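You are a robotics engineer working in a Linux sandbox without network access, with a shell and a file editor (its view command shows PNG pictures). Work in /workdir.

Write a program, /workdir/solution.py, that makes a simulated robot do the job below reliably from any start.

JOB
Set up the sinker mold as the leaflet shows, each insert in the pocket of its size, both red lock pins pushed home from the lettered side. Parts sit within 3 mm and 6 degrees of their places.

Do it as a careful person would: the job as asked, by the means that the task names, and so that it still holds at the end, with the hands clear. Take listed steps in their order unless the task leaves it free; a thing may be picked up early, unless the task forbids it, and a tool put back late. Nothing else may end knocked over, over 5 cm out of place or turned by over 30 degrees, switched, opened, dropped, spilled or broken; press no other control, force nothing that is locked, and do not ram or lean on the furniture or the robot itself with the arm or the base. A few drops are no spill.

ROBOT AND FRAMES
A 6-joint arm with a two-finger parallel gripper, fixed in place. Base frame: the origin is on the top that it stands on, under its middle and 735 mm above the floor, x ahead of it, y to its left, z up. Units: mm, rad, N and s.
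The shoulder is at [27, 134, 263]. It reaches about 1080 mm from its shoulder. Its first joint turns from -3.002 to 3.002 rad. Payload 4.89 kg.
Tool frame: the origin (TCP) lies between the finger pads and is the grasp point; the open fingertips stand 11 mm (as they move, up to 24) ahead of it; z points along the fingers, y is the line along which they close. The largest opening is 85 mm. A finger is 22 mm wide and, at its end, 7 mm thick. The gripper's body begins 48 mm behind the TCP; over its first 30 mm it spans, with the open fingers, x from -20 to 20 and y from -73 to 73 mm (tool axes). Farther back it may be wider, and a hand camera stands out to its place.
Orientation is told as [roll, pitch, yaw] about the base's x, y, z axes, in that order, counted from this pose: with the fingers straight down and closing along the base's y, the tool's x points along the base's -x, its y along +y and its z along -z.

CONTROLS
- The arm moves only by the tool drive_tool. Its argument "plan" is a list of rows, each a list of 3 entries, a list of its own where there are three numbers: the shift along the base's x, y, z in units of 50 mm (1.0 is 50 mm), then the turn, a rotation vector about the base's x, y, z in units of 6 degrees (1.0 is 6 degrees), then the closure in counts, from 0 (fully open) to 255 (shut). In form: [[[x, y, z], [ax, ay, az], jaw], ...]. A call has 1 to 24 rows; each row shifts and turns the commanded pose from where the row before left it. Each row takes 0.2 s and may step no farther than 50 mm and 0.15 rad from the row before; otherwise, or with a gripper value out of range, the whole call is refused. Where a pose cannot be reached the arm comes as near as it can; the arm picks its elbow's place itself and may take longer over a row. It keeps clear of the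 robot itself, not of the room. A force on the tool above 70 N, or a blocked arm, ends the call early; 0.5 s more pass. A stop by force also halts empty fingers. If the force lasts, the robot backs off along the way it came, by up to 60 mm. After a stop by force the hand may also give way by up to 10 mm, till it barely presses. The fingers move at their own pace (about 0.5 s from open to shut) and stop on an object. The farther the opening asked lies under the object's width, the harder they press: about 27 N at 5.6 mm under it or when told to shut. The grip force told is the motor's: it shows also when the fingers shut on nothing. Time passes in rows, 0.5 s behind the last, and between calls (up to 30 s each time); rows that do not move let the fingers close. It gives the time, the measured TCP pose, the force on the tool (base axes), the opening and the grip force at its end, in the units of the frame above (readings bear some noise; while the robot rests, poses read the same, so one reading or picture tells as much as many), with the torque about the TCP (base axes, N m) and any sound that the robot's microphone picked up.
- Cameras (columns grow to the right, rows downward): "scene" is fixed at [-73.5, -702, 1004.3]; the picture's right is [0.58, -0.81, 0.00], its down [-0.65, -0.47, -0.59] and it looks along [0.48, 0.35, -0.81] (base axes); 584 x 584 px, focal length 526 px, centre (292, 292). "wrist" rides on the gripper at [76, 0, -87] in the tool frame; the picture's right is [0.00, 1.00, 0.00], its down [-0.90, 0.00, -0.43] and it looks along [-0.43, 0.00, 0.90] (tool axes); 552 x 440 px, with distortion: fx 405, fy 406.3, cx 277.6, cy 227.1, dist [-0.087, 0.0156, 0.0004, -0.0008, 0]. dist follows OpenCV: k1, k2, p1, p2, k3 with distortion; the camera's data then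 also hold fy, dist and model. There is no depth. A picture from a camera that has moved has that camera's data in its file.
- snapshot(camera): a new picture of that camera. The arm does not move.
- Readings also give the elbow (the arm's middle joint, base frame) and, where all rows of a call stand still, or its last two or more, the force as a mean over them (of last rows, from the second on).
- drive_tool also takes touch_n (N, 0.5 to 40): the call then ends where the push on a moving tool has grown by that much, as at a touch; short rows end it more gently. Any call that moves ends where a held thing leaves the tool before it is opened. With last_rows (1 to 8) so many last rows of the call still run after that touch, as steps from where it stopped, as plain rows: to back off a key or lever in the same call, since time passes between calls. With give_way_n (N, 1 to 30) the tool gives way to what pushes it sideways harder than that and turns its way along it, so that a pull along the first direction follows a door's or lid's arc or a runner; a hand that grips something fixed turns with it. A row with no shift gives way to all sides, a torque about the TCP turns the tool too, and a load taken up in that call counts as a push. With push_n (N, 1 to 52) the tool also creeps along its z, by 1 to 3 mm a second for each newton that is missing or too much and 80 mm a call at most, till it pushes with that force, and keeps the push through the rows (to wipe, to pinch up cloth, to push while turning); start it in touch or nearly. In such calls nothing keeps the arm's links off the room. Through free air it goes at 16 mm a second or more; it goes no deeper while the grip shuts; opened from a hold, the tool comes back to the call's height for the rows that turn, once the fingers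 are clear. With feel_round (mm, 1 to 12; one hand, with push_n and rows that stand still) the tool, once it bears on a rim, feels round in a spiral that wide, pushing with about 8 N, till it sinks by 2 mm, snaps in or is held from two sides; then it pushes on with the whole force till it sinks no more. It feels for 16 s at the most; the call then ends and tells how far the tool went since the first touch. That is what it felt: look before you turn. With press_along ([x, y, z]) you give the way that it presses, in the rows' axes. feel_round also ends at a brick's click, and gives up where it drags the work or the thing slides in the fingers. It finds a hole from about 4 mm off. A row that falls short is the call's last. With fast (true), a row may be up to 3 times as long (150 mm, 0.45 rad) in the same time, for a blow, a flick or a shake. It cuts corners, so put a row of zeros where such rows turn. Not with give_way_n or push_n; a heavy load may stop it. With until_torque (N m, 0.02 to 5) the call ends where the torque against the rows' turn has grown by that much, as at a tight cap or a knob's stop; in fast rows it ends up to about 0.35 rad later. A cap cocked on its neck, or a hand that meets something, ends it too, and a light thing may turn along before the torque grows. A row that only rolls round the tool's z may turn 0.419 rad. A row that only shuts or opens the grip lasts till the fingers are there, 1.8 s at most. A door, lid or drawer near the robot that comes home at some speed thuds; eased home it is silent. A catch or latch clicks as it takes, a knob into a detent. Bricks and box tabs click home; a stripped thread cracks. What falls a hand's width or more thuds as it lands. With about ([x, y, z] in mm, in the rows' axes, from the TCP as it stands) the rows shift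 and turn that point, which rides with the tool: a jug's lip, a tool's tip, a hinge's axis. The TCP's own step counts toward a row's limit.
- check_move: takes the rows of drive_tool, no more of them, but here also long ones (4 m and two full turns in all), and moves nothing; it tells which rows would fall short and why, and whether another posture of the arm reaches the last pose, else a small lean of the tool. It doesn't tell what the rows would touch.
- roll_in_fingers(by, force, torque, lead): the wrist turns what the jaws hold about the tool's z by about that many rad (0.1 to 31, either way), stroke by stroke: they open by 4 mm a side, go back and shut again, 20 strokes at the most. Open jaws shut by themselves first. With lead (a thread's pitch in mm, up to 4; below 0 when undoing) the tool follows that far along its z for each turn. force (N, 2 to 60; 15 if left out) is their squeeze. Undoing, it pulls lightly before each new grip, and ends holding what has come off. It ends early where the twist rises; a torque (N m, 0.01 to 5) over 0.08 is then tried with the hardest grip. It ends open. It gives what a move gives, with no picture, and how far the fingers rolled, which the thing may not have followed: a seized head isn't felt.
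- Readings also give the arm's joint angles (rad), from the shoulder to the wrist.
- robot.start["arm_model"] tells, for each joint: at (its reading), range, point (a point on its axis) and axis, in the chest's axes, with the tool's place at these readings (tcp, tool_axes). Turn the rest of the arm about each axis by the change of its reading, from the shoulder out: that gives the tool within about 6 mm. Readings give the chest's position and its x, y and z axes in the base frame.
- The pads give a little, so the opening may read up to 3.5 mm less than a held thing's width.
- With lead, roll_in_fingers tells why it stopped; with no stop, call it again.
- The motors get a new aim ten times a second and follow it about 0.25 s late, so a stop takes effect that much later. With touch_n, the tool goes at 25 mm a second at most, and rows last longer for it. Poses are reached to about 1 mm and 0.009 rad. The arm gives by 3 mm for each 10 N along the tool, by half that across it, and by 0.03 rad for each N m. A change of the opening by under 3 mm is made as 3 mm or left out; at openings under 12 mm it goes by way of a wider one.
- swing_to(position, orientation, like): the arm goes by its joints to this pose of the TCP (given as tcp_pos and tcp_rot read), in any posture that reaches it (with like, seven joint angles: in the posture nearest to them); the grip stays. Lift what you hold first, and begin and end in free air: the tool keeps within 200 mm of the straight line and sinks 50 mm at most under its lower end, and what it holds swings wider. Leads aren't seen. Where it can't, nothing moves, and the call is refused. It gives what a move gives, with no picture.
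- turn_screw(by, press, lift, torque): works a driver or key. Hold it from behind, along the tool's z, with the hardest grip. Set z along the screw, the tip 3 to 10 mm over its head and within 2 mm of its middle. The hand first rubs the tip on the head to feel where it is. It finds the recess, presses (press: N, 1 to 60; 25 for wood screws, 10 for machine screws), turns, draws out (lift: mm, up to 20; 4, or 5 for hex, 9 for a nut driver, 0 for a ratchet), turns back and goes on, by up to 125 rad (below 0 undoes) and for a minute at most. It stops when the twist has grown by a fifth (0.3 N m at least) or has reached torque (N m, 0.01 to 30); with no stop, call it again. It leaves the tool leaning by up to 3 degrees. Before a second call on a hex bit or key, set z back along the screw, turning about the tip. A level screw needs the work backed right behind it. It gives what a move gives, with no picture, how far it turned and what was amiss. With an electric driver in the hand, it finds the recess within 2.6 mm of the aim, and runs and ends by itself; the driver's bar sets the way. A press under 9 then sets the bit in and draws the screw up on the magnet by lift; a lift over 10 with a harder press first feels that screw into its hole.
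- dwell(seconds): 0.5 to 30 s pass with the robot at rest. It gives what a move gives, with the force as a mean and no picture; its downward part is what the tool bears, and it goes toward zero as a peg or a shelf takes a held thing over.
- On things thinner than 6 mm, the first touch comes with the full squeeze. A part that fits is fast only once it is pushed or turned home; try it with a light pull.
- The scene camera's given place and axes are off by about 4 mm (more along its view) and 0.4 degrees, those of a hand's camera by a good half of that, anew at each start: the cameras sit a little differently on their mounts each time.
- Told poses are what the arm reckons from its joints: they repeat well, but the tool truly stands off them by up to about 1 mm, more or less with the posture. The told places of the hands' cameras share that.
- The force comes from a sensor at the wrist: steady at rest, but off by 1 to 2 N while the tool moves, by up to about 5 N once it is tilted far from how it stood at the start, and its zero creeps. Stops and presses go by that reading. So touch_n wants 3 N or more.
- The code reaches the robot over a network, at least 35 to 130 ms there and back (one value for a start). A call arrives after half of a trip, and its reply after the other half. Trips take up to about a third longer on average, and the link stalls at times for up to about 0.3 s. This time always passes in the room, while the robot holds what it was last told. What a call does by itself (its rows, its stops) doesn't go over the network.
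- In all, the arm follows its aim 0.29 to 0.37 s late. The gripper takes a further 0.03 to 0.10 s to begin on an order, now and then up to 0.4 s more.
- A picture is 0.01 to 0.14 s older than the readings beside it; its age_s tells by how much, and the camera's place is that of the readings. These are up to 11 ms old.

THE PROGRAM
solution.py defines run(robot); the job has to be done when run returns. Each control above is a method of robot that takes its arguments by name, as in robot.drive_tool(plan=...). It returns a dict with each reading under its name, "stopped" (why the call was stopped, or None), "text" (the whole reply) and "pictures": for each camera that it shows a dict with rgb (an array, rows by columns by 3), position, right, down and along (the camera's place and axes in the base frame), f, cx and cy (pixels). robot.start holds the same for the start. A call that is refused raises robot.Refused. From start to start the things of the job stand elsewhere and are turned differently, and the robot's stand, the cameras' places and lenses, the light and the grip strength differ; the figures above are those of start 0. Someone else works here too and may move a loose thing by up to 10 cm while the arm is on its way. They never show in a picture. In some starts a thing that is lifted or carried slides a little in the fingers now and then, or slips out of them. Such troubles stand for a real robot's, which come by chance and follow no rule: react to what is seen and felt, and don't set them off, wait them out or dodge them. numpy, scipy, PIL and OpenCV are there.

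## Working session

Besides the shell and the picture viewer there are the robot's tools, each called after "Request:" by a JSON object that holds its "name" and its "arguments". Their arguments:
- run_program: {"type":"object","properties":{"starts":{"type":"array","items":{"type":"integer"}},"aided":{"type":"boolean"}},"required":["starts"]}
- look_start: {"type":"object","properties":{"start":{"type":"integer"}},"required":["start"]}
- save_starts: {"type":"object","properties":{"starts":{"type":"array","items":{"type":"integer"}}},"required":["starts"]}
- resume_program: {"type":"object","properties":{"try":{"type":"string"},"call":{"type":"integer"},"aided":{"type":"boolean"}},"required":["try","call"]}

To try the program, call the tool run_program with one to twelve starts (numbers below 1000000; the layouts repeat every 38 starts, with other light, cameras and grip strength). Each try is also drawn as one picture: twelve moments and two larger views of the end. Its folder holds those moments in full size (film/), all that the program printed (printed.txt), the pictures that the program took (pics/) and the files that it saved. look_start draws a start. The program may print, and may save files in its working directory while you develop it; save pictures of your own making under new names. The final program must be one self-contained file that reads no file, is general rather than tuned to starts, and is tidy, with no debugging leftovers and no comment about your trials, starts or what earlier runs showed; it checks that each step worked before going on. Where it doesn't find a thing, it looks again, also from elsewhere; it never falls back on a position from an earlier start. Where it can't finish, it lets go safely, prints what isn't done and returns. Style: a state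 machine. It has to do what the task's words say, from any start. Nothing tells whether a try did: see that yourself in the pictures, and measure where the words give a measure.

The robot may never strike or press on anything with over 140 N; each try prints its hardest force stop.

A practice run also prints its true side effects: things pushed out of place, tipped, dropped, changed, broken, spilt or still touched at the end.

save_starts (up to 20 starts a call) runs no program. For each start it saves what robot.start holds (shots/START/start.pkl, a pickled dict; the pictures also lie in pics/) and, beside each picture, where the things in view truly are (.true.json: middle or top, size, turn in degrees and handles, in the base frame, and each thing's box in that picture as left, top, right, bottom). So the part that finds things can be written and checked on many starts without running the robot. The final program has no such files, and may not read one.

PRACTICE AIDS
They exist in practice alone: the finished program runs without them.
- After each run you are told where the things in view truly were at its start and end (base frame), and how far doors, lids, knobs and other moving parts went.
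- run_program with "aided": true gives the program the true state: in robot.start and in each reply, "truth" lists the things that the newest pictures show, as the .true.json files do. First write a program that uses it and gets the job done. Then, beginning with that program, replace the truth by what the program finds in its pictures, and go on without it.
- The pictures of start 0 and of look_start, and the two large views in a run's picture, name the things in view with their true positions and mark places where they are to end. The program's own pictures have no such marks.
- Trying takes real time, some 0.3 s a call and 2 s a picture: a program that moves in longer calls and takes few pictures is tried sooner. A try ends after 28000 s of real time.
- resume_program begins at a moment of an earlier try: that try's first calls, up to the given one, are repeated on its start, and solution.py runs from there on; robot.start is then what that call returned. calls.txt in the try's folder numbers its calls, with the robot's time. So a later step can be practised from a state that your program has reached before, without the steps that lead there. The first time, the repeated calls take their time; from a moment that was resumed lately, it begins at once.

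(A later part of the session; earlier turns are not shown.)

Request:
{"name": "run_program", "arguments": {"starts": [1], "aided": true}}

```text
start 1: the program ran to its end; ended at 31 s after 36 calls; force stops 0; side effects: none; picture: runs/004_start1/film.png
truly, at the start (base frame, mm): quarter ounce insert middle [314.0, -327.0, 30.0], turned -87.0 degrees; half ounce insert middle [353.0, -469.0, 18.0], turned -47.0 degrees; one ounce insert middle [496.0, -433.0, 30.0], turned 142.0 degrees; two ounce insert middle [186.0, -436.0, 18.0], turned 66.0 degrees; sprue plate middle [485.0, -227.0, 28.0], turned 0.0 degrees; lock pin middle [295.0, -235.0, 27.0], turned 0.0 degrees; lock pin middle [695.0, -235.0, 27.0], turned 0.0 degrees; core pin middle [675.0, -386.0, 45.0], turned 0.0 degrees; core pin middle [729.0, -387.0, 45.0], turned 0.0 degrees; core pin middle [675.0, -326.0, 45.0], turned 0.0 degrees; core pin middle [730.0, -326.0, 45.0], turned 0.0 degrees; pouring cup middle [491.0, -173.0, 27.0], turned 57.0 degrees; mold block middle [495.0, -347.0, 50.0], turned 0.0 degrees; mold parts board middle [495.0, -312.0, 21.0], turned 0.0 degrees; mold leaflet middle [489.0, -25.0, 133.0], turned 0.0 degrees
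truly, at the end (base frame, mm): half ounce insert middle [353.0, -469.0, 18.0], turned -47.0 degrees; one ounce insert middle [496.0, -433.0, 30.0], turned 142.0 degrees; two ounce insert middle [186.0, -436.0, 18.0], turned 66.0 degrees; sprue plate middle [485.0, -227.0, 28.0], turned 0.0 degrees; lock pin middle [295.0, -235.0, 27.0], turned 0.0 degrees; lock pin middle [695.0, -235.0, 27.0], turned 0.0 degrees; core pin middle [675.0, -386.0, 45.0], turned 0.0 degrees; core pin middle [729.0, -387.0, 45.0], turned 0.0 degrees; core pin middle [675.0, -326.0, 45.0], turned 0.0 degrees; core pin middle [730.0, -326.0, 45.0], turned 0.0 degrees; pouring cup middle [491.0, -173.0, 27.0], turned 57.0 degrees; mold block middle [495.0, -347.0, 50.0], turned 0.0 degrees; mold parts board middle [495.0, -312.0, 21.0], turned 0.0 degrees; mold leaflet middle [489.0, -25.0, 133.0], turned 0.0 degrees
 1.569]
ft_force: [0.4, -0.7, 0.3]
wrist_torque: [0.1, 0.06, 0.01]
finger_gap: 85.2
grasp_force: 0.0
joint angles: [-0.555, 0.703, 0.0, 1.609, 2.314, 1.571, -2.124]
elbow: [298.0, -139.1, 587.1]
joints allow a turn about the tool's z of: [5.061, -0.873]
chest position: [-0.1, 0.0, 263.0]
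chest axes: [[1.0, 0.0001, 0.0], [-0.0001, 1.0, 0.0], [0.0, 0.0, 1.0]]
[]
taken
clock: 25.0
tcp_pos: [485.1, -227.3, 100.6]
tcp_rot: [-0.004, -0.003, 1.569]
ft_force: [0.6, -0.4, -0.2]
wrist_torque: [0.06, 0.08, 0.01]
finger_gap: 85.2
grasp_force: 0.2
joint angles: [-0.775, 0.333, 0.0, 2.201, 2.536, 1.566, -2.346]
elbow: [164.1, -92.1, 665.0]
joints allow a turn about the tool's z of: [5.411, -0.698]
chest position: [-0.1, 0.0, 263.0]
chest axes: [[1.0, 0.0, 0.0], [0.0, 1.0, 0.0], [0.0, 0.0, 1.0]]
[]
taken
clock: 26.8
tcp_pos: [294.9, -234.1, 79.4]
tcp_rot: [0.0, 0.002, 1.569]
ft_force: [0.5, -0.2, 0.4]
wrist_torque: [0.04, 0.07, -0.01]
finger_gap: 85.2
grasp_force: 0.1
joint angles: [-1.199, 0.131, 0.0, 2.623, 2.756, 1.571, -2.768]
elbow: [87.2, -49.1, 683.9]
joints allow a turn about the tool's z of: [5.76, -0.175]
chest position: [-0.1, 0.0, 263.0]
chest axes: [[1.0, 0.0, 0.0], [0.0, 1.0, 0.0], [0.0, 0.0, 1.0]]
[]
taken
clock: 28.1
tcp_pos: [295.0, -235.6, 200.1]
tcp_rot: [0.003, 0.004, 1.569]
ft_force: [0.2, 0.1, -0.2]
wrist_torque: [0.0, 0.03, -0.03]
finger_gap: 85.2
grasp_force: 0.1
joint angles: [-1.197, -0.267, 0.0, 2.468, 2.203, 1.576, -2.766]
elbow: [25.9, 107.1, 673.2]
joints allow a turn about the tool's z of: [5.76, -0.175]
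chest position: [-0.1, 0.0, 263.0]
chest axes: [[1.0, 0.0, 0.0], [0.0, 1.0, 0.0], [0.0, 0.0, 1.0]]
[]
clock: 30.0
tcp_pos: [495.2, -399.4, 200.4]
tcp_rot: [0.005, -0.527, 1.578]
ft_force: [1.6, -0.1, 0.7]
wrist_torque: [-0.08, 0.16, 0.08]
finger_gap: 85.2
grasp_force: 0.0
joint angles: [-1.072, 0.555, 0.0, 1.461, 1.541, 1.335, -2.707]
elbow: [173.0, -193.1, 624.1]
joints allow a turn about the tool's z of: [5.76, -0.349]
chest position: [-0.1, 0.0, 263.0]
chest axes: [[1.0, 0.0, 0.0], [0.0, 1.0, 0.0], [0.0, 0.0, 1.0]]
[]
clock: 31.3
tcp_pos: [494.7, -400.8, 99.8]
tcp_rot: [0.0, -0.527, 1.569]
ft_force: [1.6, -0.2, 1.4]
wrist_torque: [-0.09, 0.15, 0.09]
finger_gap: 85.2
grasp_force: 0.1
joint angles: [-1.075, 0.679, 0.0, 1.55, 1.754, 1.328, -2.704]
elbow: [192.9, -231.0, 593.9]
joints allow a turn about the tool's z of: [5.76, -0.349]
chest position: [-0.1, 0.0, 263.0]
chest axes: [[1.0, 0.0, 0.0], [0.0, 1.0, 0.0], [0.0, 0.0, 1.0]]
[]
taken
```

View /workdir/view/m1.png

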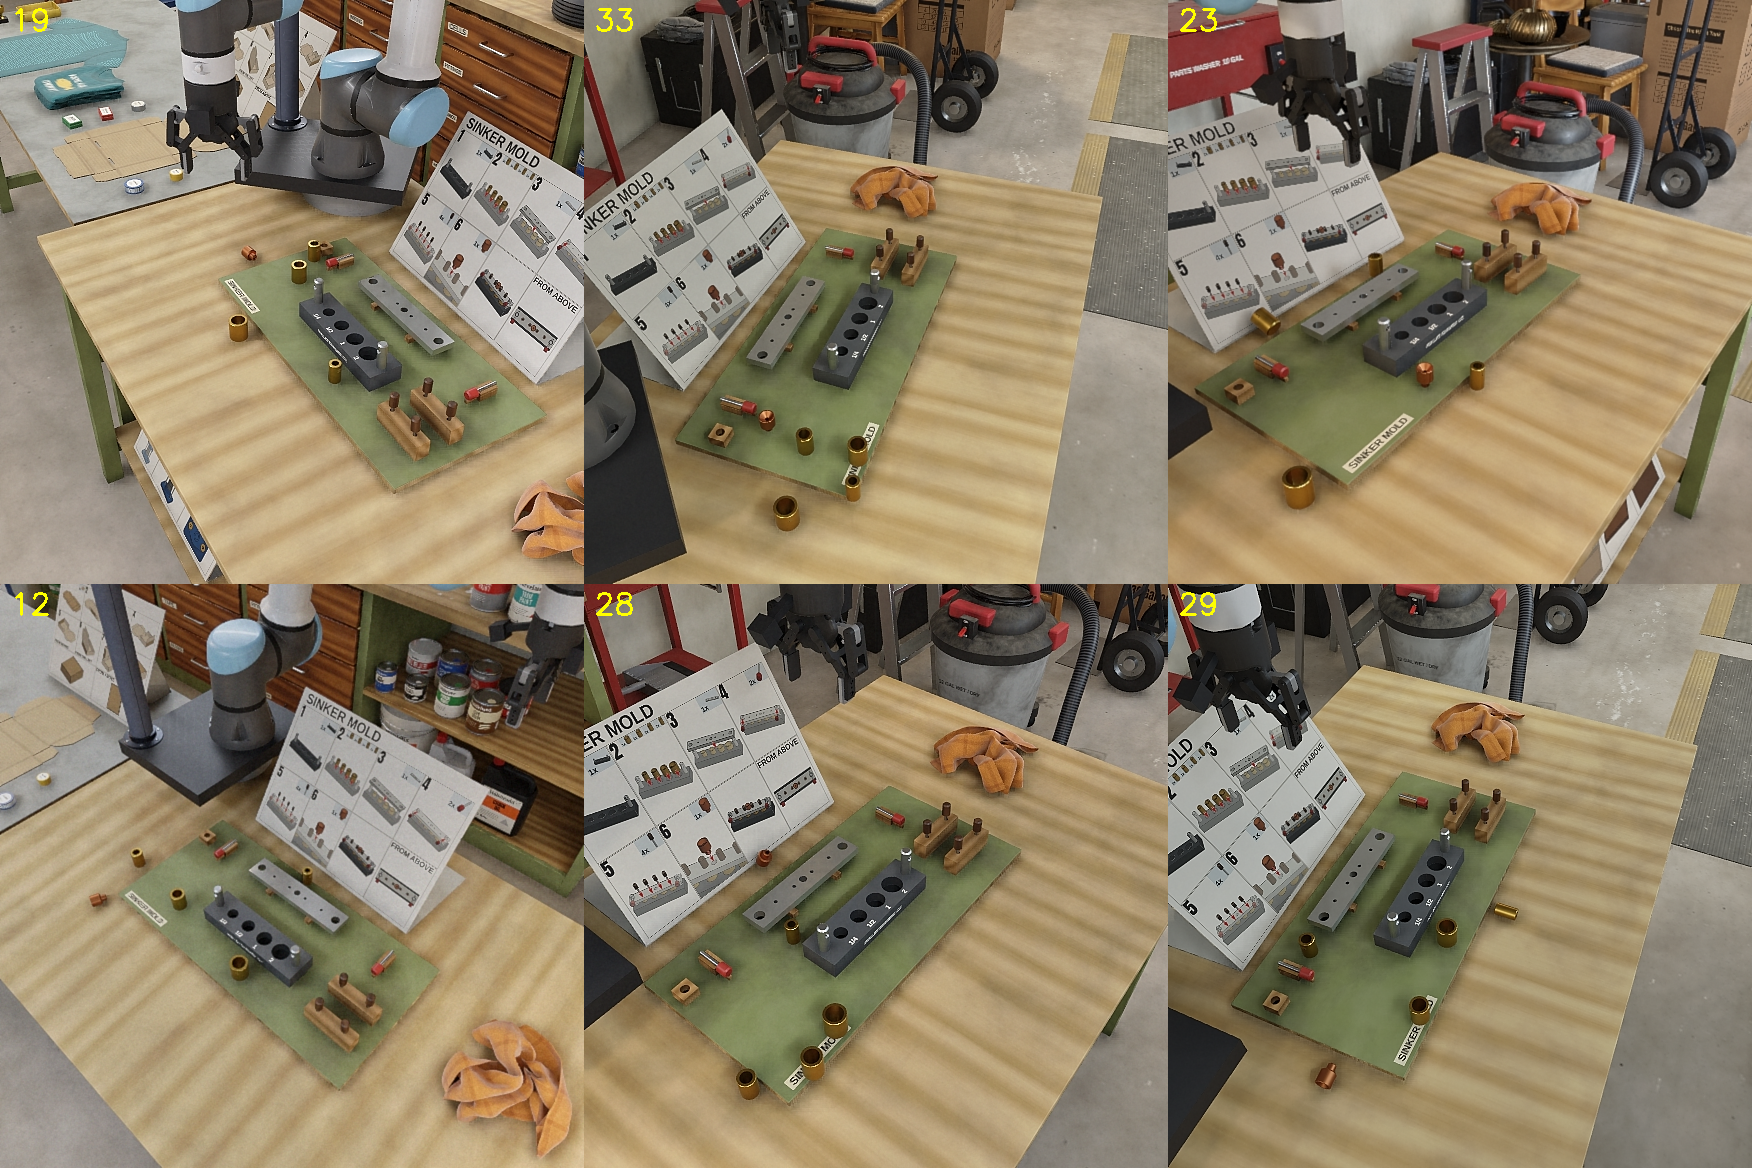

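```bash
cd /workdir; ls runs/004_start1 runs/004_start1/pics; cat > dev/grid.py <<'E'
import cv2, sys, numpy as np
out=sys.argv[1]; n=int(sys.argv[2]); sc=float(sys.argv[3])
ims=[]
for f in sys.argv[4:]:
    im=cv2.resize(cv2.imread(f),None,fx=sc,fy=sc,interpolation=cv2.INTER_CUBIC)
    cv2.putText(im,f.split('/')[-1][:-4][-24:],(5,18),0,0.6,(0,255,255),2); ims.append(im)
H=max(i.shape[0] for i in ims); W=max(i.shape[1] for i in ims)
ims=[cv2.copyMakeBorder(i,0,H-i.shape[0],0,W-i.shape[1],0) for i in ims]
while len(ims)%n: ims.append(np.zeros_like(ims[0]))
cv2.imwrite(out,np.vstack([np.hstack(ims[i:i+n]) for i in range(0,len(ims),n)]))
E
P=($(ls runs/004_start1/pics/*wrist.png)); echo ${#P[@]}; python3 dev/grid.py view/a.png 2 1.6 ${P[@]:2:4}; python3 dev/grid.py view/b.png 2 1.6 ${P[@]:6:4};  python3 dev/grid.py view/c.png 2 1.6 ${P[@]:10:4}; python3 dev/grid.py view/d.png 2 1.6 ${P[@]:14:4} ${P[1]}
```

```text
runs/004_start1:
calls.txt
film
film.png
pics
printed.txt
solution.py

runs/004_start1/pics:
000_scene.json
000_scene.png
000_wrist.json
000_wrist.png
003_wrist.json
003_wrist.png
006_wrist.json
006_wrist.png
008_wrist.json
008_wrist.png
010_wrist.json
010_wrist.png
012_wrist.json
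012_wrist.png
015_wrist.json
015_wrist.png
017_wrist.json
017_wrist.png
019_wrist.json
019_wrist.png
021_wrist.json
021_wrist.png
025_wrist.json
025_wrist.png
027_wrist.json
027_wrist.png
029_wrist.json
029_wrist.png
032_wrist.json
032_wrist.png
034_wrist.json
034_wrist.png
036_wrist.json
036_wrist.png
041_wrist.json
041_wrist.png
17
```

View /workdir/view/a.png

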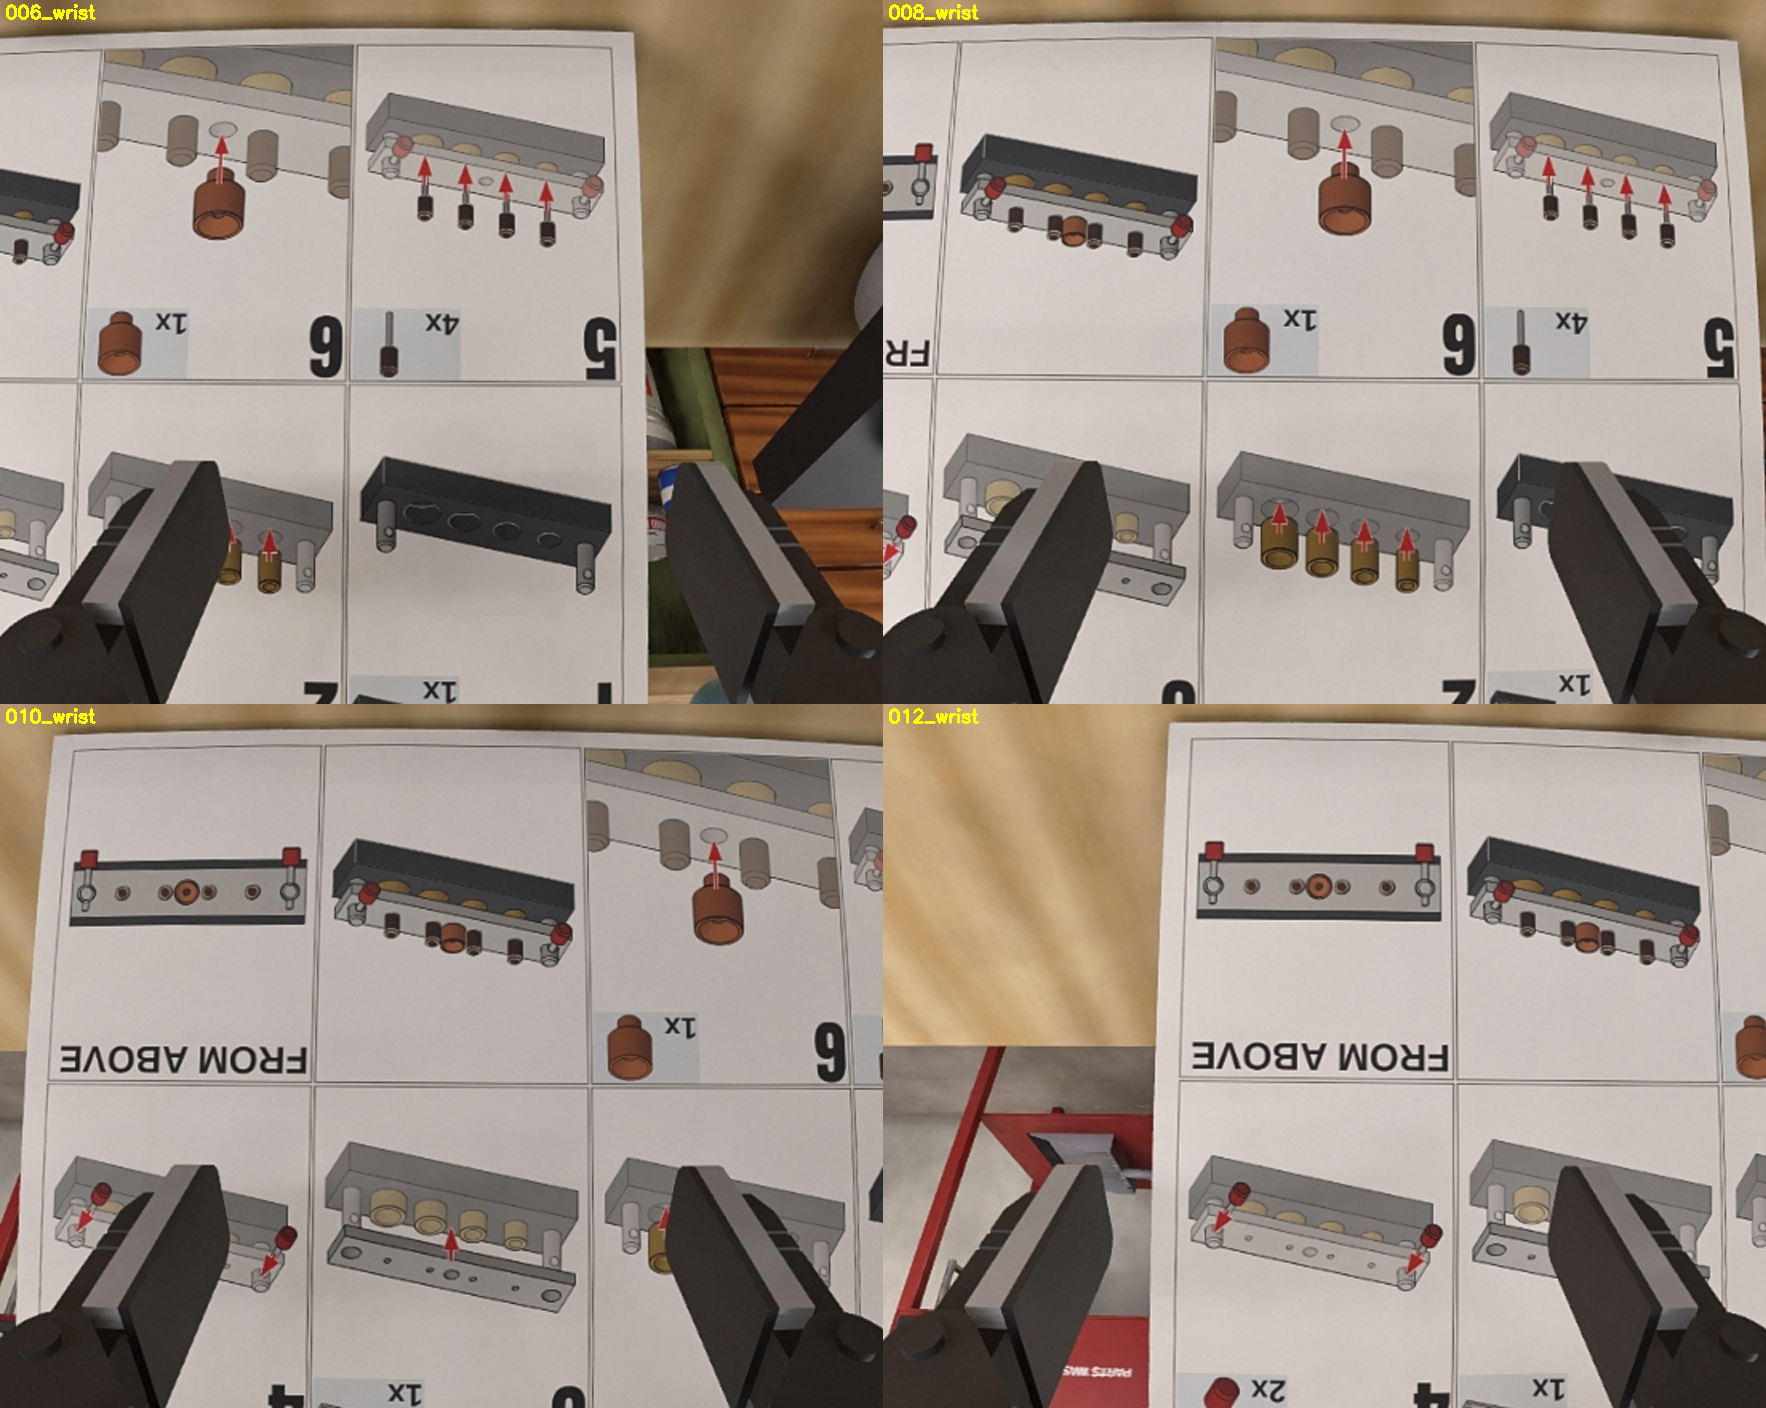

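View /workdir/view/b.png

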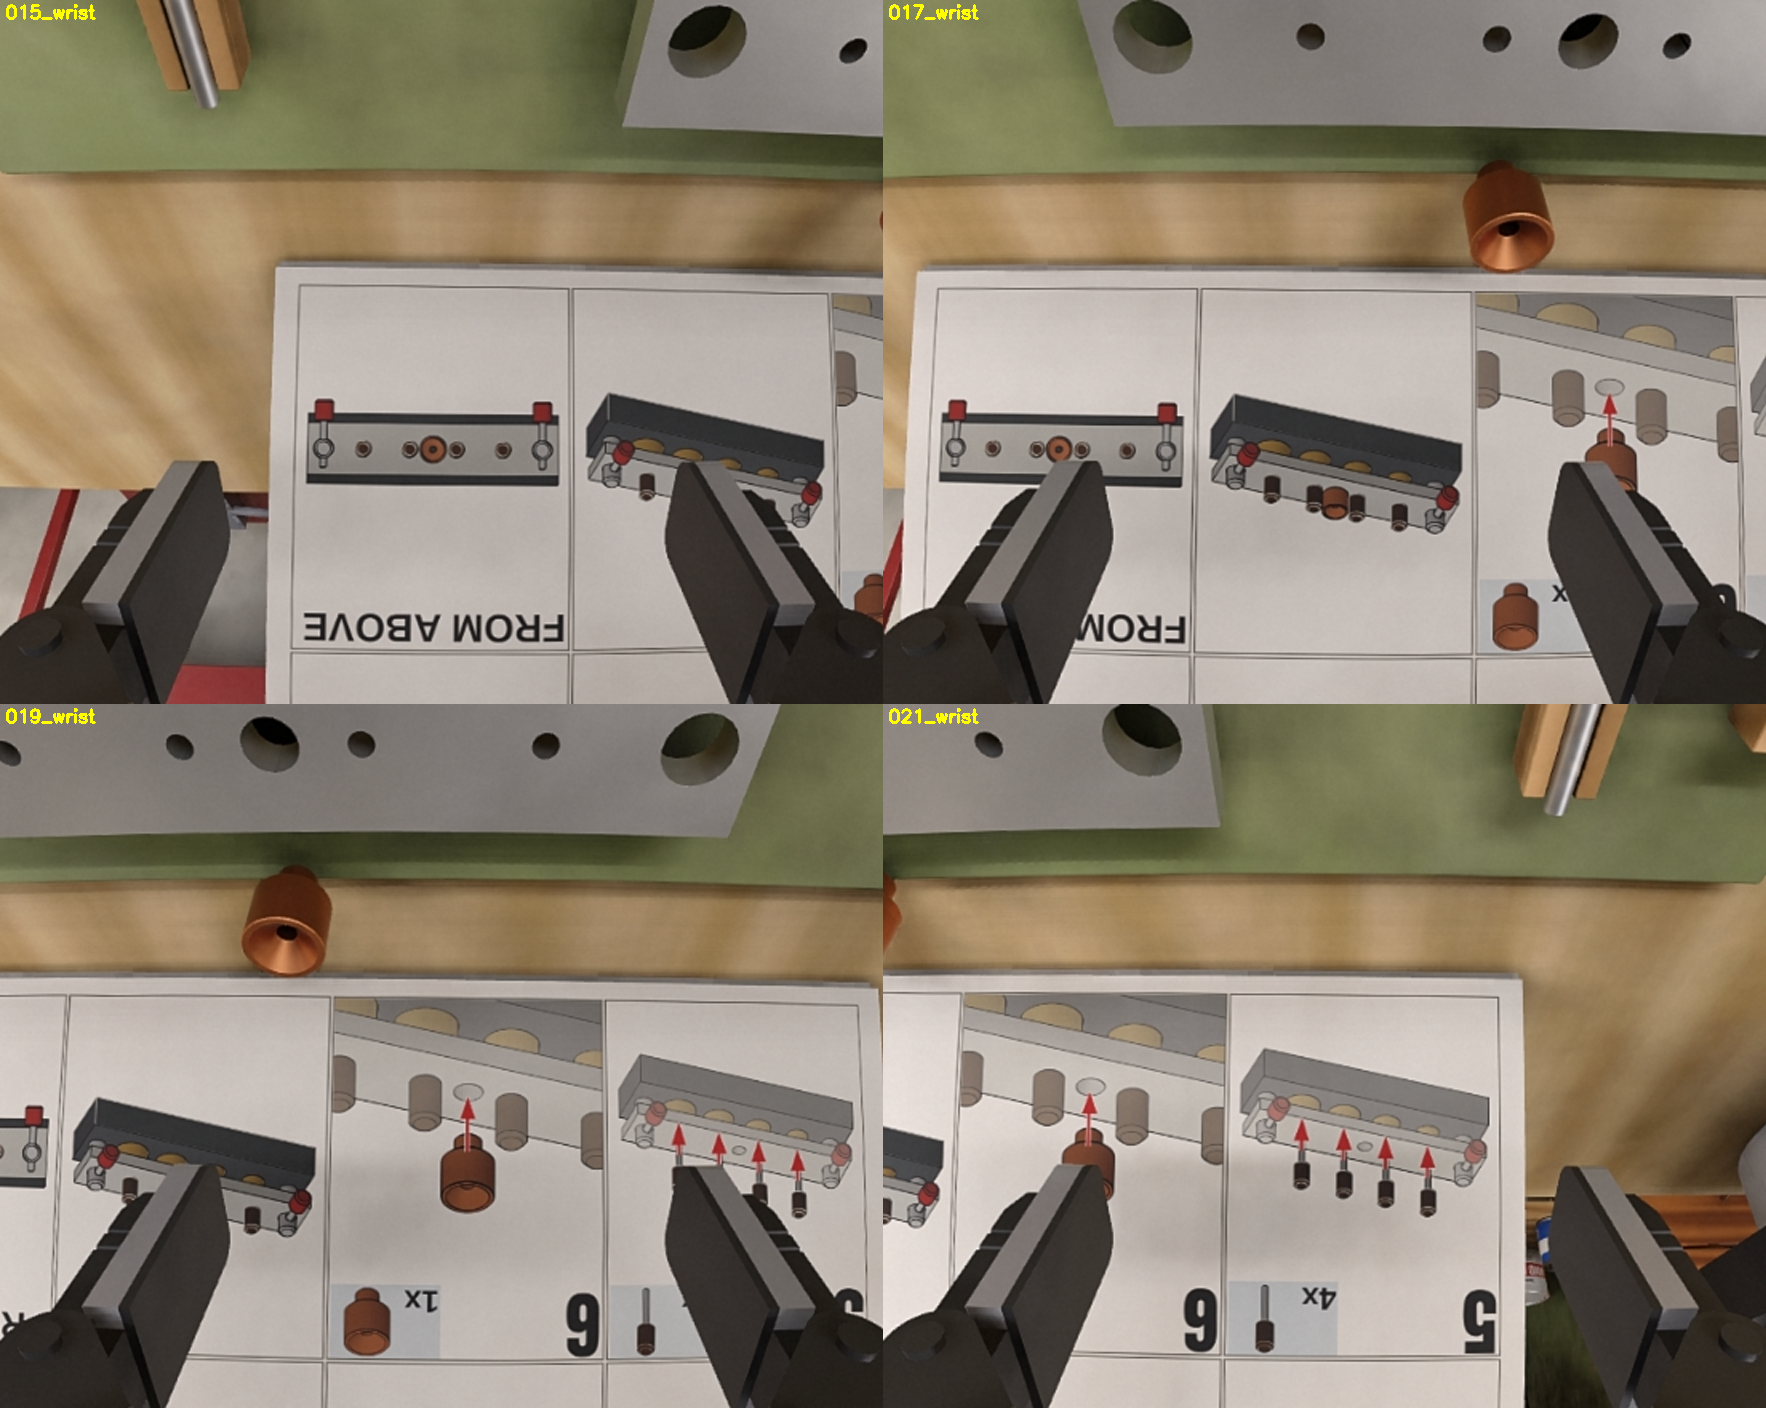

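View /workdir/view/c.png

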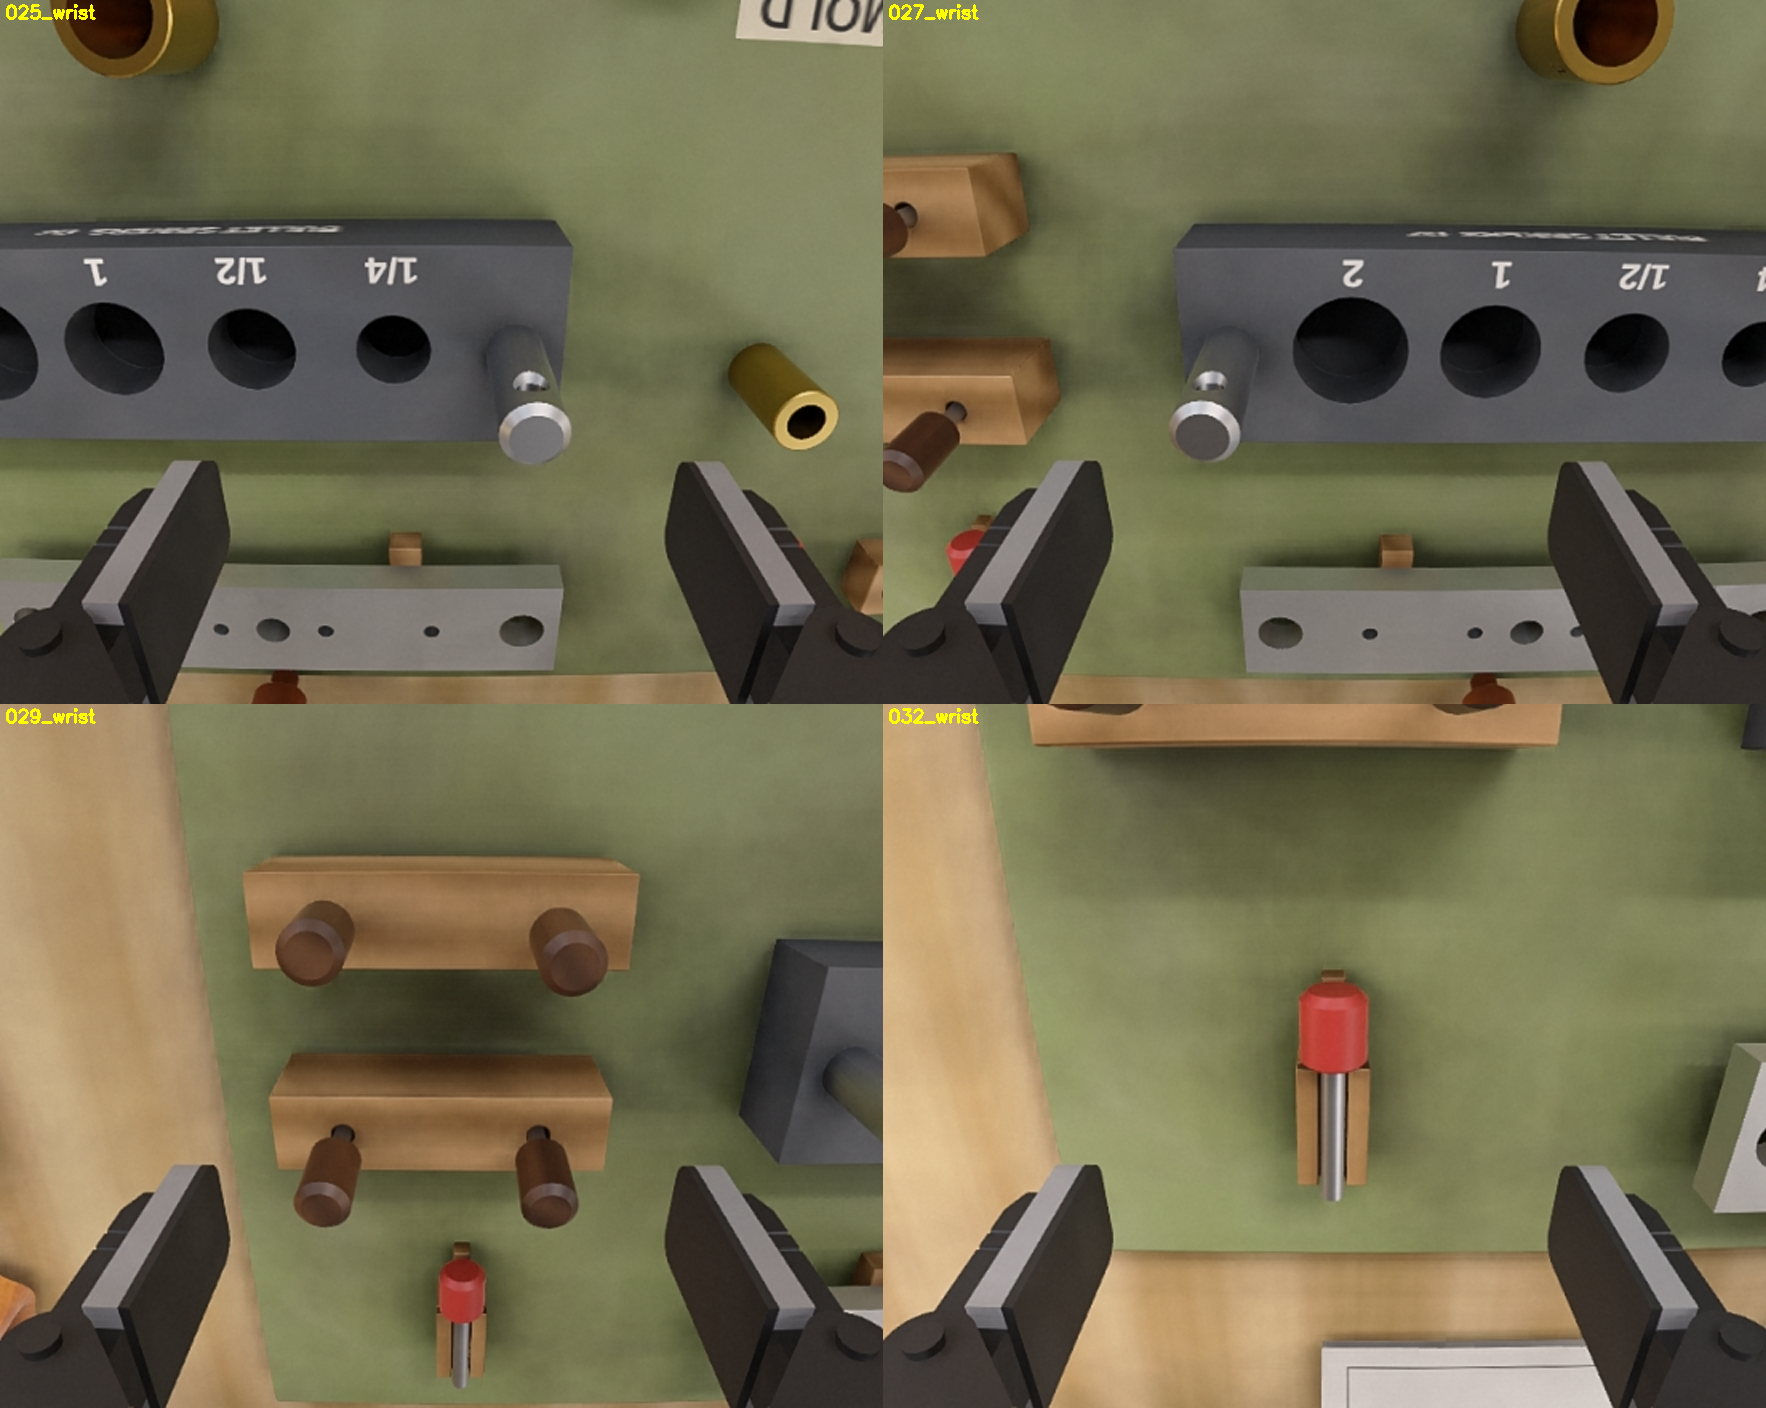

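View /workdir/view/d.png

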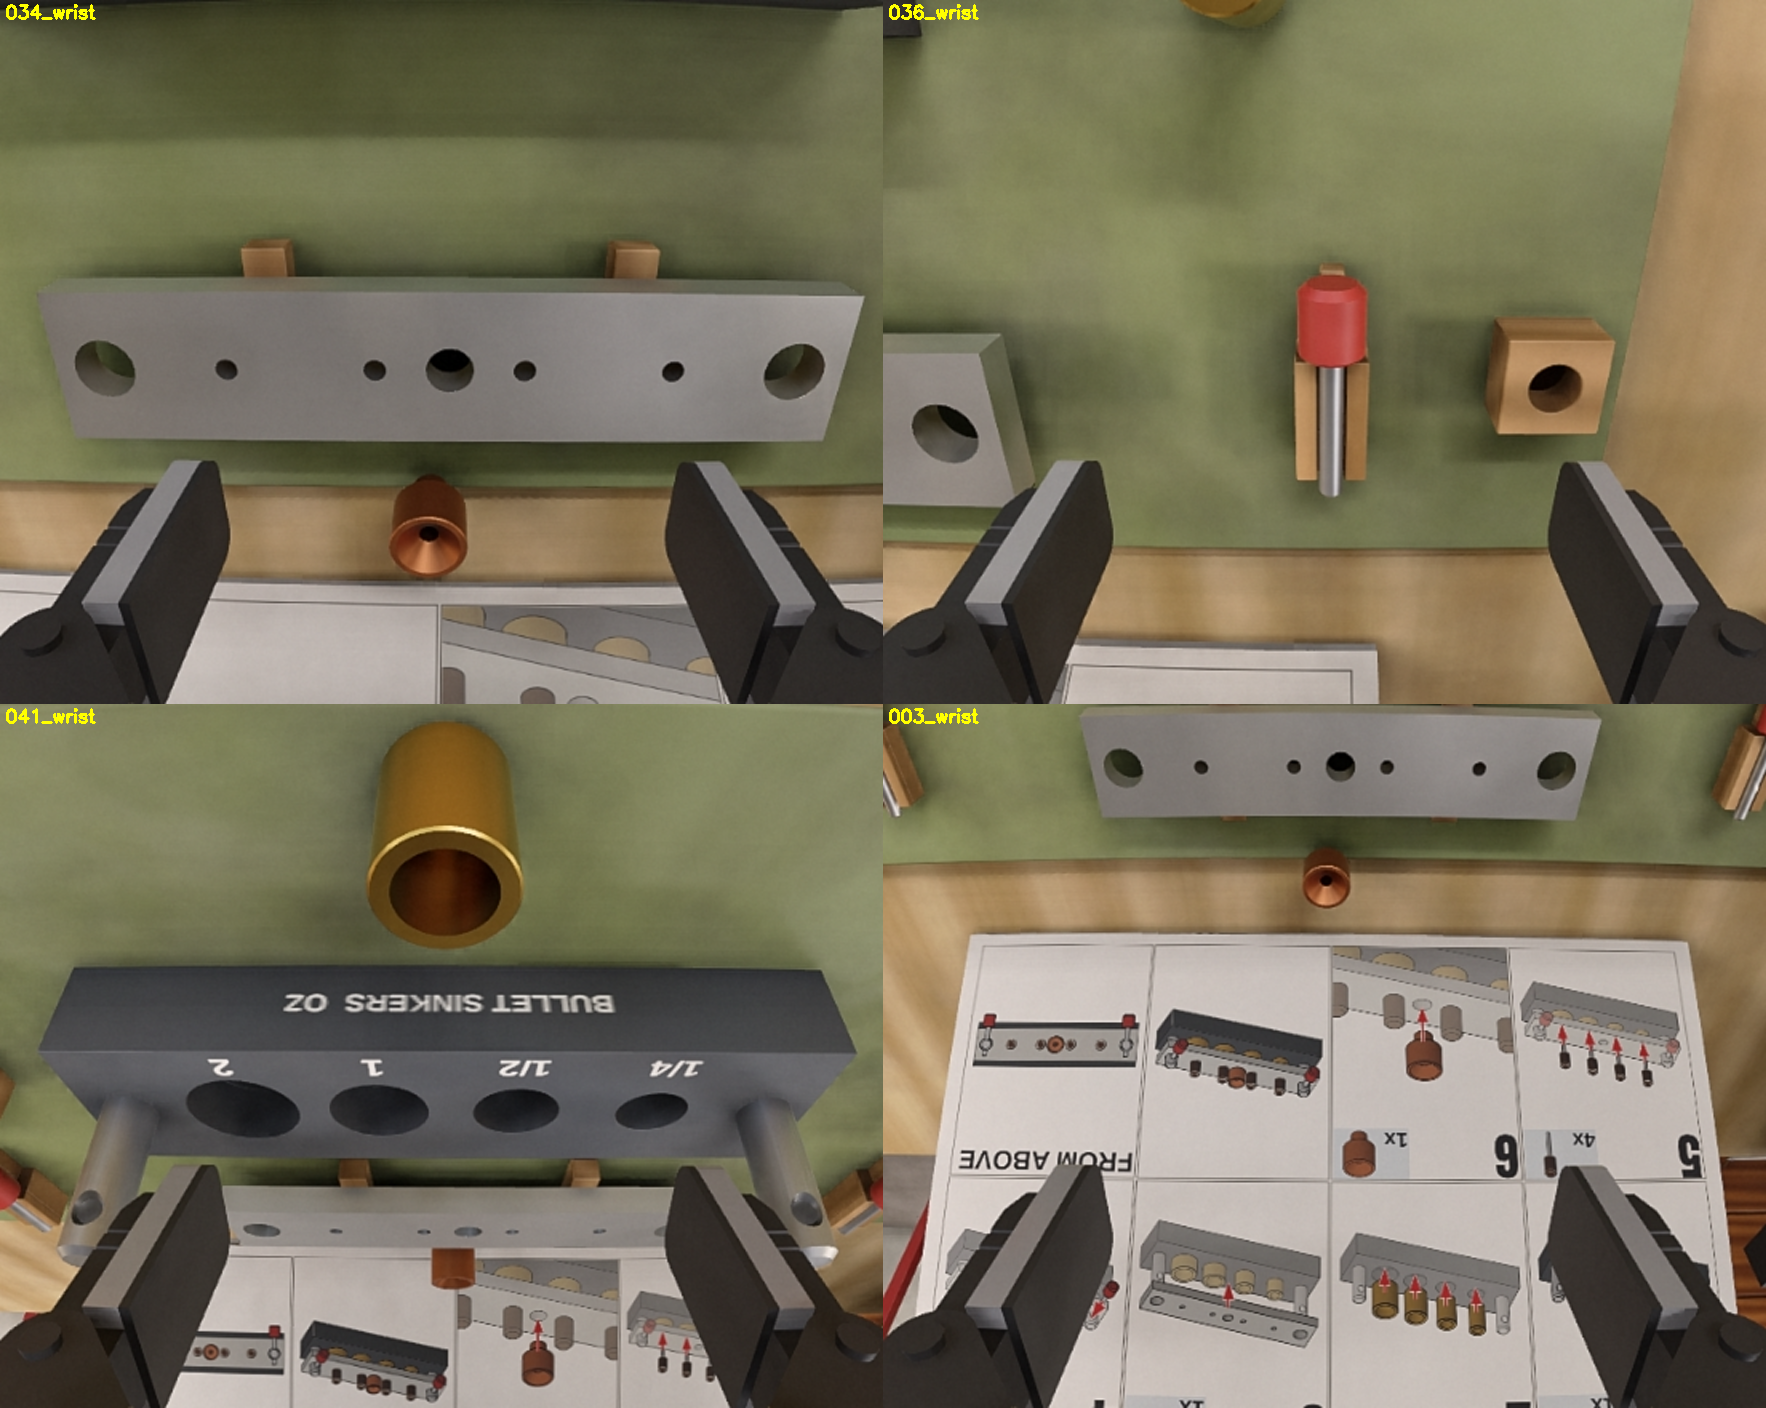

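View /workdir/runs/004_start1/film.png

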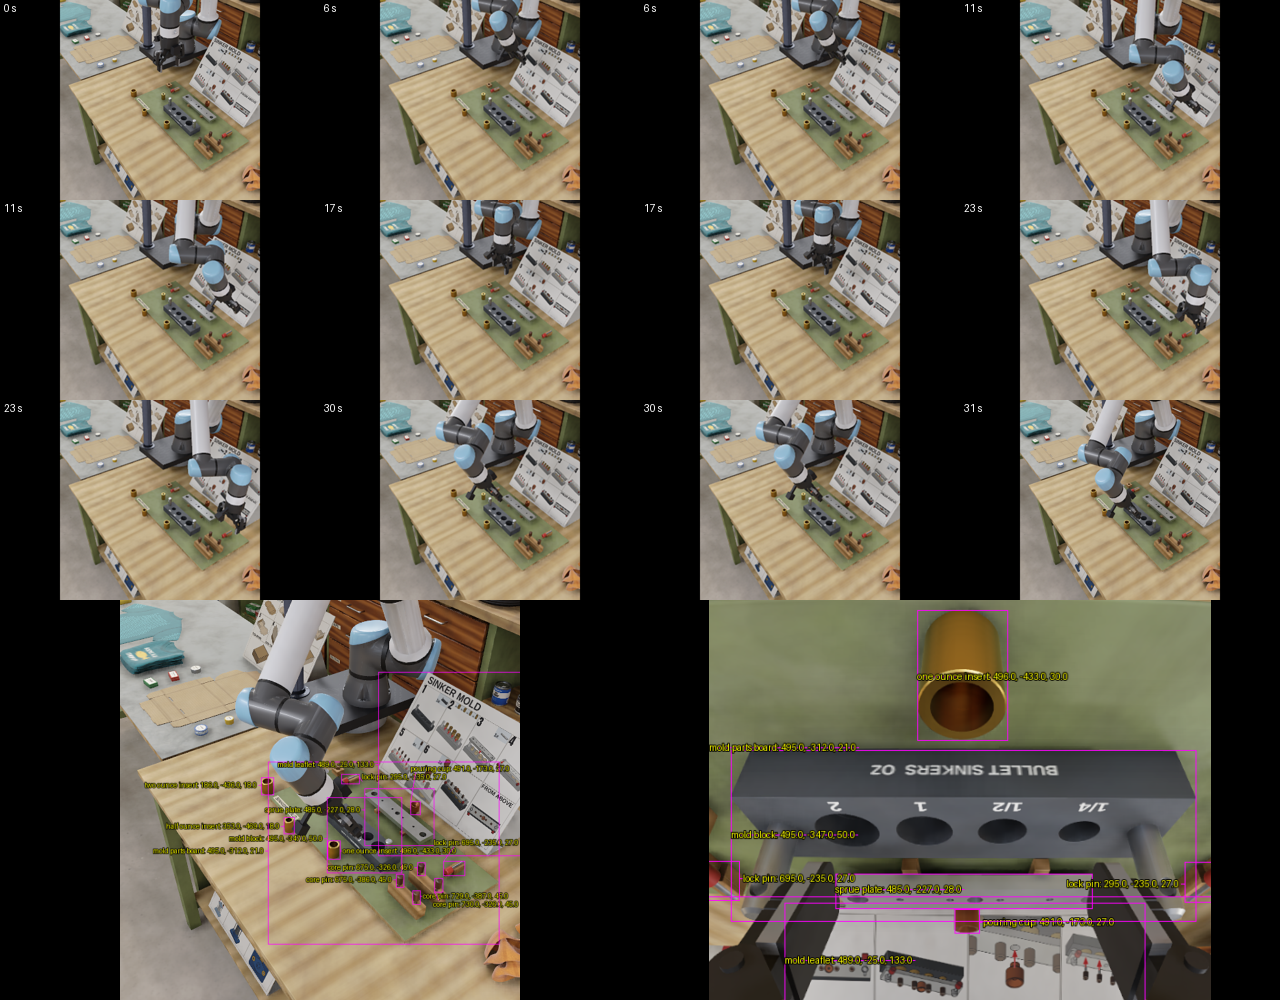

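```bash
cd /workdir; head -20 runs/004_start1/calls.txt | cut -c1-250; ls runs/004_start1/film; python3 - <<'E'
import json
for s in range(38):
    T={}
    for c in ('scene','wrist'):
        for t in json.load(open(f'shots/{s}/pics/000_{c}.true.json'))['things']:
            T[(t['name'],tuple(t['centre']))]=t
    for k,t in T.items():
        if ('insert' in k[0] or 'cup' in k[0]) and t['tilt']!=0: print(s,{a:b for a,b in t.items() if a!='box'})
        if 'core' in k[0] and s in(19,33): print(s,t)
E
```

```text
1 3.1 s drive_tool
2 4.2 s drive_tool
3 4.3 s snapshot
4 5.8 s drive_tool
5 5.8 s snapshot
6 7.1 s drive_tool
7 7.2 s snapshot
8 8.5 s drive_tool
9 8.5 s snapshot
10 9.8 s drive_tool
11 9.9 s snapshot
12 11.2 s drive_tool
13 11.3 s snapshot
14 12.6 s drive_tool
15 12.7 s snapshot
16 13.9 s drive_tool
17 14.0 s snapshot
18 15.3 s drive_tool
19 15.4 s snapshot
20 16.9 s drive_tool
00_0s.png
01_6s.png
02_6s.png
03_11s.png
04_11s.png
05_17s.png
06_17s.png
07_23s.png
08_23s.png
09_30s.png
10_30s.png
11_31s.png
2 {'name': 'one ounce insert', 'centre': [126.0, -393.0, 14.0], 'size': [28.0, 28.0, 36.0], 'yaw': -86.0, 'tilt': 90, 'foot_top_z': [-3.0, 31.0]}
3 {'name': 'half ounce insert', 'centre': [127.0, -334.0, 12.0], 'size': [24.0, 24.0, 36.0], 'yaw': 90.0, 'tilt': 90, 'foot_top_z': [-5.0, 29.0]}
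4 {'name': 'half ounce insert', 'centre': [396.0, -153.0, 12.0], 'size': [24.0, 24.0, 36.0], 'yaw': 177.0, 'tilt': 90, 'foot_top_z': [-5.0, 29.0]}
5 {'name': 'one ounce insert', 'centre': [367.0, -138.0, 14.0], 'size': [28.0, 28.0, 36.0], 'yaw': -179.0, 'tilt': 90, 'foot_top_z': [-6.0, 34.0]}
5 {'name': 'two ounce insert', 'centre': [169.0, -373.0, 16.0], 'size': [32.0, 32.0, 36.0], 'yaw': 95.0, 'tilt': 90, 'foot_top_z': [-3.0, 35.0]}
6 {'name': 'half ounce insert', 'centre': [125.0, -367.0, 12.0], 'size': [24.0, 24.0, 36.0], 'yaw': -94.0, 'tilt': 90, 'foot_top_z': [-2.0, 26.0]}
6 {'name': 'one ounce insert', 'centre': [304.0, -483.0, 14.0], 'size': [28.0, 28.0, 36.0], 'yaw': 180.0, 'tilt': 90, 'foot_top_z': [-3.0, 30.0]}
7 {'name': 'quarter ounce insert', 'centre': [455.0, -427.0, 10.0], 'size': [20.0, 20.0, 36.0], 'yaw': 178.0, 'tilt': 90, 'foot_top_z': [-4.0, 24.0]}
10 {'name': 'two ounce insert', 'centre': [457.0, -487.0, 16.0], 'size': [32.0, 32.0, 36.0], 'yaw': 2.0, 'tilt': 90, 'foot_top_z': [-1.0, 33.0]}
12 {'name': 'pouring cup', 'centre': [150.0, -484.0, 11.0], 'size': [23.0, 22.0, 30.0], 'yaw': 158.0, 'tilt': 90, 'foot_top_z': [-5.0, 27.0]}
13 {'name': 'one ounce insert', 'centre': [260.0, -491.0, 14.0], 'size': [28.0, 28.0, 36.0], 'yaw': 178.0, 'tilt': 90, 'foot_top_z': [-6.0, 34.0]}
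18 {'name': 'two ounce insert', 'centre': [423.0, -485.0, 16.0], 'size': [32.0, 32.0, 36.0], 'yaw': 1.0, 'tilt': 90, 'foot_top_z': [-1.0, 33.0]}
19 {'name': 'core pin', 'centre': [680.0, 205.0, 45.0], 'size': [14.0, 14.0, 58.0], 'yaw': 45.0, 'tilt': 2, 'foot_top_z': [16.0, 74.0]}
19 {'name': 'core pin', 'centre': [719.0, 242.0, 45.0], 'size': [14.0, 14.0, 58.0], 'yaw': 45.0, 'tilt': 2, 'foot_top_z': [16.0, 74.0]}
19 {'name': 'core pin', 'centre': [637.0, 247.0, 45.0], 'size': [14.0, 14.0, 58.0], 'yaw': 45.0, 'tilt': 2, 'foot_top_z': [16.0, 74.0]}
19 {'name': 'core pin', 'centre': [676.0, 286.0, 45.0], 'size': [14.0, 14.0, 58.0], 'yaw': 45.0, 'tilt': 2, 'foot_top_z': [16.0, 74.0]}
19 {'name': 'pouring cup', 'centre': [310.0, -133.0, 11.0], 'size': [23.0, 22.0, 30.0], 'yaw': 141.0, 'tilt': 90, 'foot_top_z': [-3.0, 25.0]}
22 {'name': 'half ounce insert', 'centre': [350.0, -89.0, 12.0], 'size': [24.0, 24.0, 36.0], 'yaw': -2.0, 'tilt': 90, 'foot_top_z': [-4.0, 28.0]}
23 {'name': 'one ounce insert', 'centre': [365.0, -41.0, 19.0], 'size': [28.0, 28.0, 36.0], 'yaw': -10.0, 'tilt': 68, 'foot_top_z': [-6.0, 44.0]}
25 {'name': 'half ounce insert', 'centre': [382.0, -98.0, 12.0], 'size': [24.0, 24.0, 36.0], 'yaw': -178.0, 'tilt': 90, 'foot_top_z': [-5.0, 29.0]}
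26 {'name': 'two ounce insert', 'centre': [642.0, -497.0, 16.0], 'size': [32.0, 32.0, 36.0], 'yaw': 4.0, 'tilt': 90, 'foot_top_z': [-7.0, 38.0]}
27 {'name': 'two ounce insert', 'centre': [173.0, -362.0, 16.0], 'size': [32.0, 32.0, 36.0], 'yaw': -89.0, 'tilt': 90, 'foot_top_z': [-1.0, 34.0]}
28 {'name': 'pouring cup', 'centre': [443.0, -132.0, 18.0], 'size': [23.0, 22.0, 30.0], 'yaw': -87.0, 'tilt': 153, 'foot_top_z': [0.0, 37.0]}
29 {'name': 'quarter ounce insert', 'centre': [530.0, -432.0, 10.0], 'size': [20.0, 20.0, 36.0], 'yaw': 2.0, 'tilt': 91, 'foot_top_z': [-4.0, 24.0]}
29 {'name': 'pouring cup', 'centre': [180.0, -306.0, 11.0], 'size': [23.0, 22.0, 30.0], 'yaw': 94.0, 'tilt': 90, 'foot_top_z': [-3.0, 25.0]}
31 {'name': 'one ounce insert', 'centre': [350.0, -443.0, 14.0], 'size': [28.0, 28.0, 36.0], 'yaw': 180.0, 'tilt': 90, 'foot_top_z': [-1.0, 29.0]}
32 {'name': 'half ounce insert', 'centre': [282.0, -484.0, 12.0], 'size': [24.0, 24.0, 36.0], 'yaw': 180.0, 'tilt': 90, 'foot_top_z': [-5.0, 29.0]}
33 {'name': 'core pin', 'centre': [644.0, 169.0, 45.0], 'size': [14.0, 14.0, 58.0], 'yaw': 45.0, 'tilt': 2, 'foot_top_z': [16.0, 74.0], 'box': [3, 225, 26, 245]}
33 {'name': 'core pin', 'centre': [683.0, 206.0, 45.0], 'size': [14.0, 14.0, 58.0], 'yaw': 45.0, 'tilt': 2, 'foot_top_z': [16.0, 74.0], 'box': [43, 256, 66, 277]}
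33 {'name': 'core pin', 'centre': [602.0, 212.0, 45.0], 'size': [14.0, 14.0, 58.0], 'yaw': 45.0, 'tilt': 2, 'foot_top_z': [16.0, 74.0], 'box': [30, 190, 53, 209]}
33 {'name': 'core pin', 'centre': [641.0, 251.0, 45.0], 'size': [14.0, 14.0, 58.0], 'yaw': 45.0, 'tilt': 2, 'foot_top_z': [16.0, 74.0], 'box': [74, 223, 95, 243]}
35 {'name': 'half ounce insert', 'centre': [411.0, -485.0, 12.0], 'size': [24.0, 24.0, 36.0], 'yaw': 178.0, 'tilt': 90, 'foot_top_z': [-5.0, 29.0]}
36 {'name': 'one ounce insert', 'centre': [320.0, -491.0, 14.0], 'size': [28.0, 28.0, 36.0], 'yaw': 178.0, 'tilt': 90, 'foot_top_z': [-3.0, 30.0]}
```

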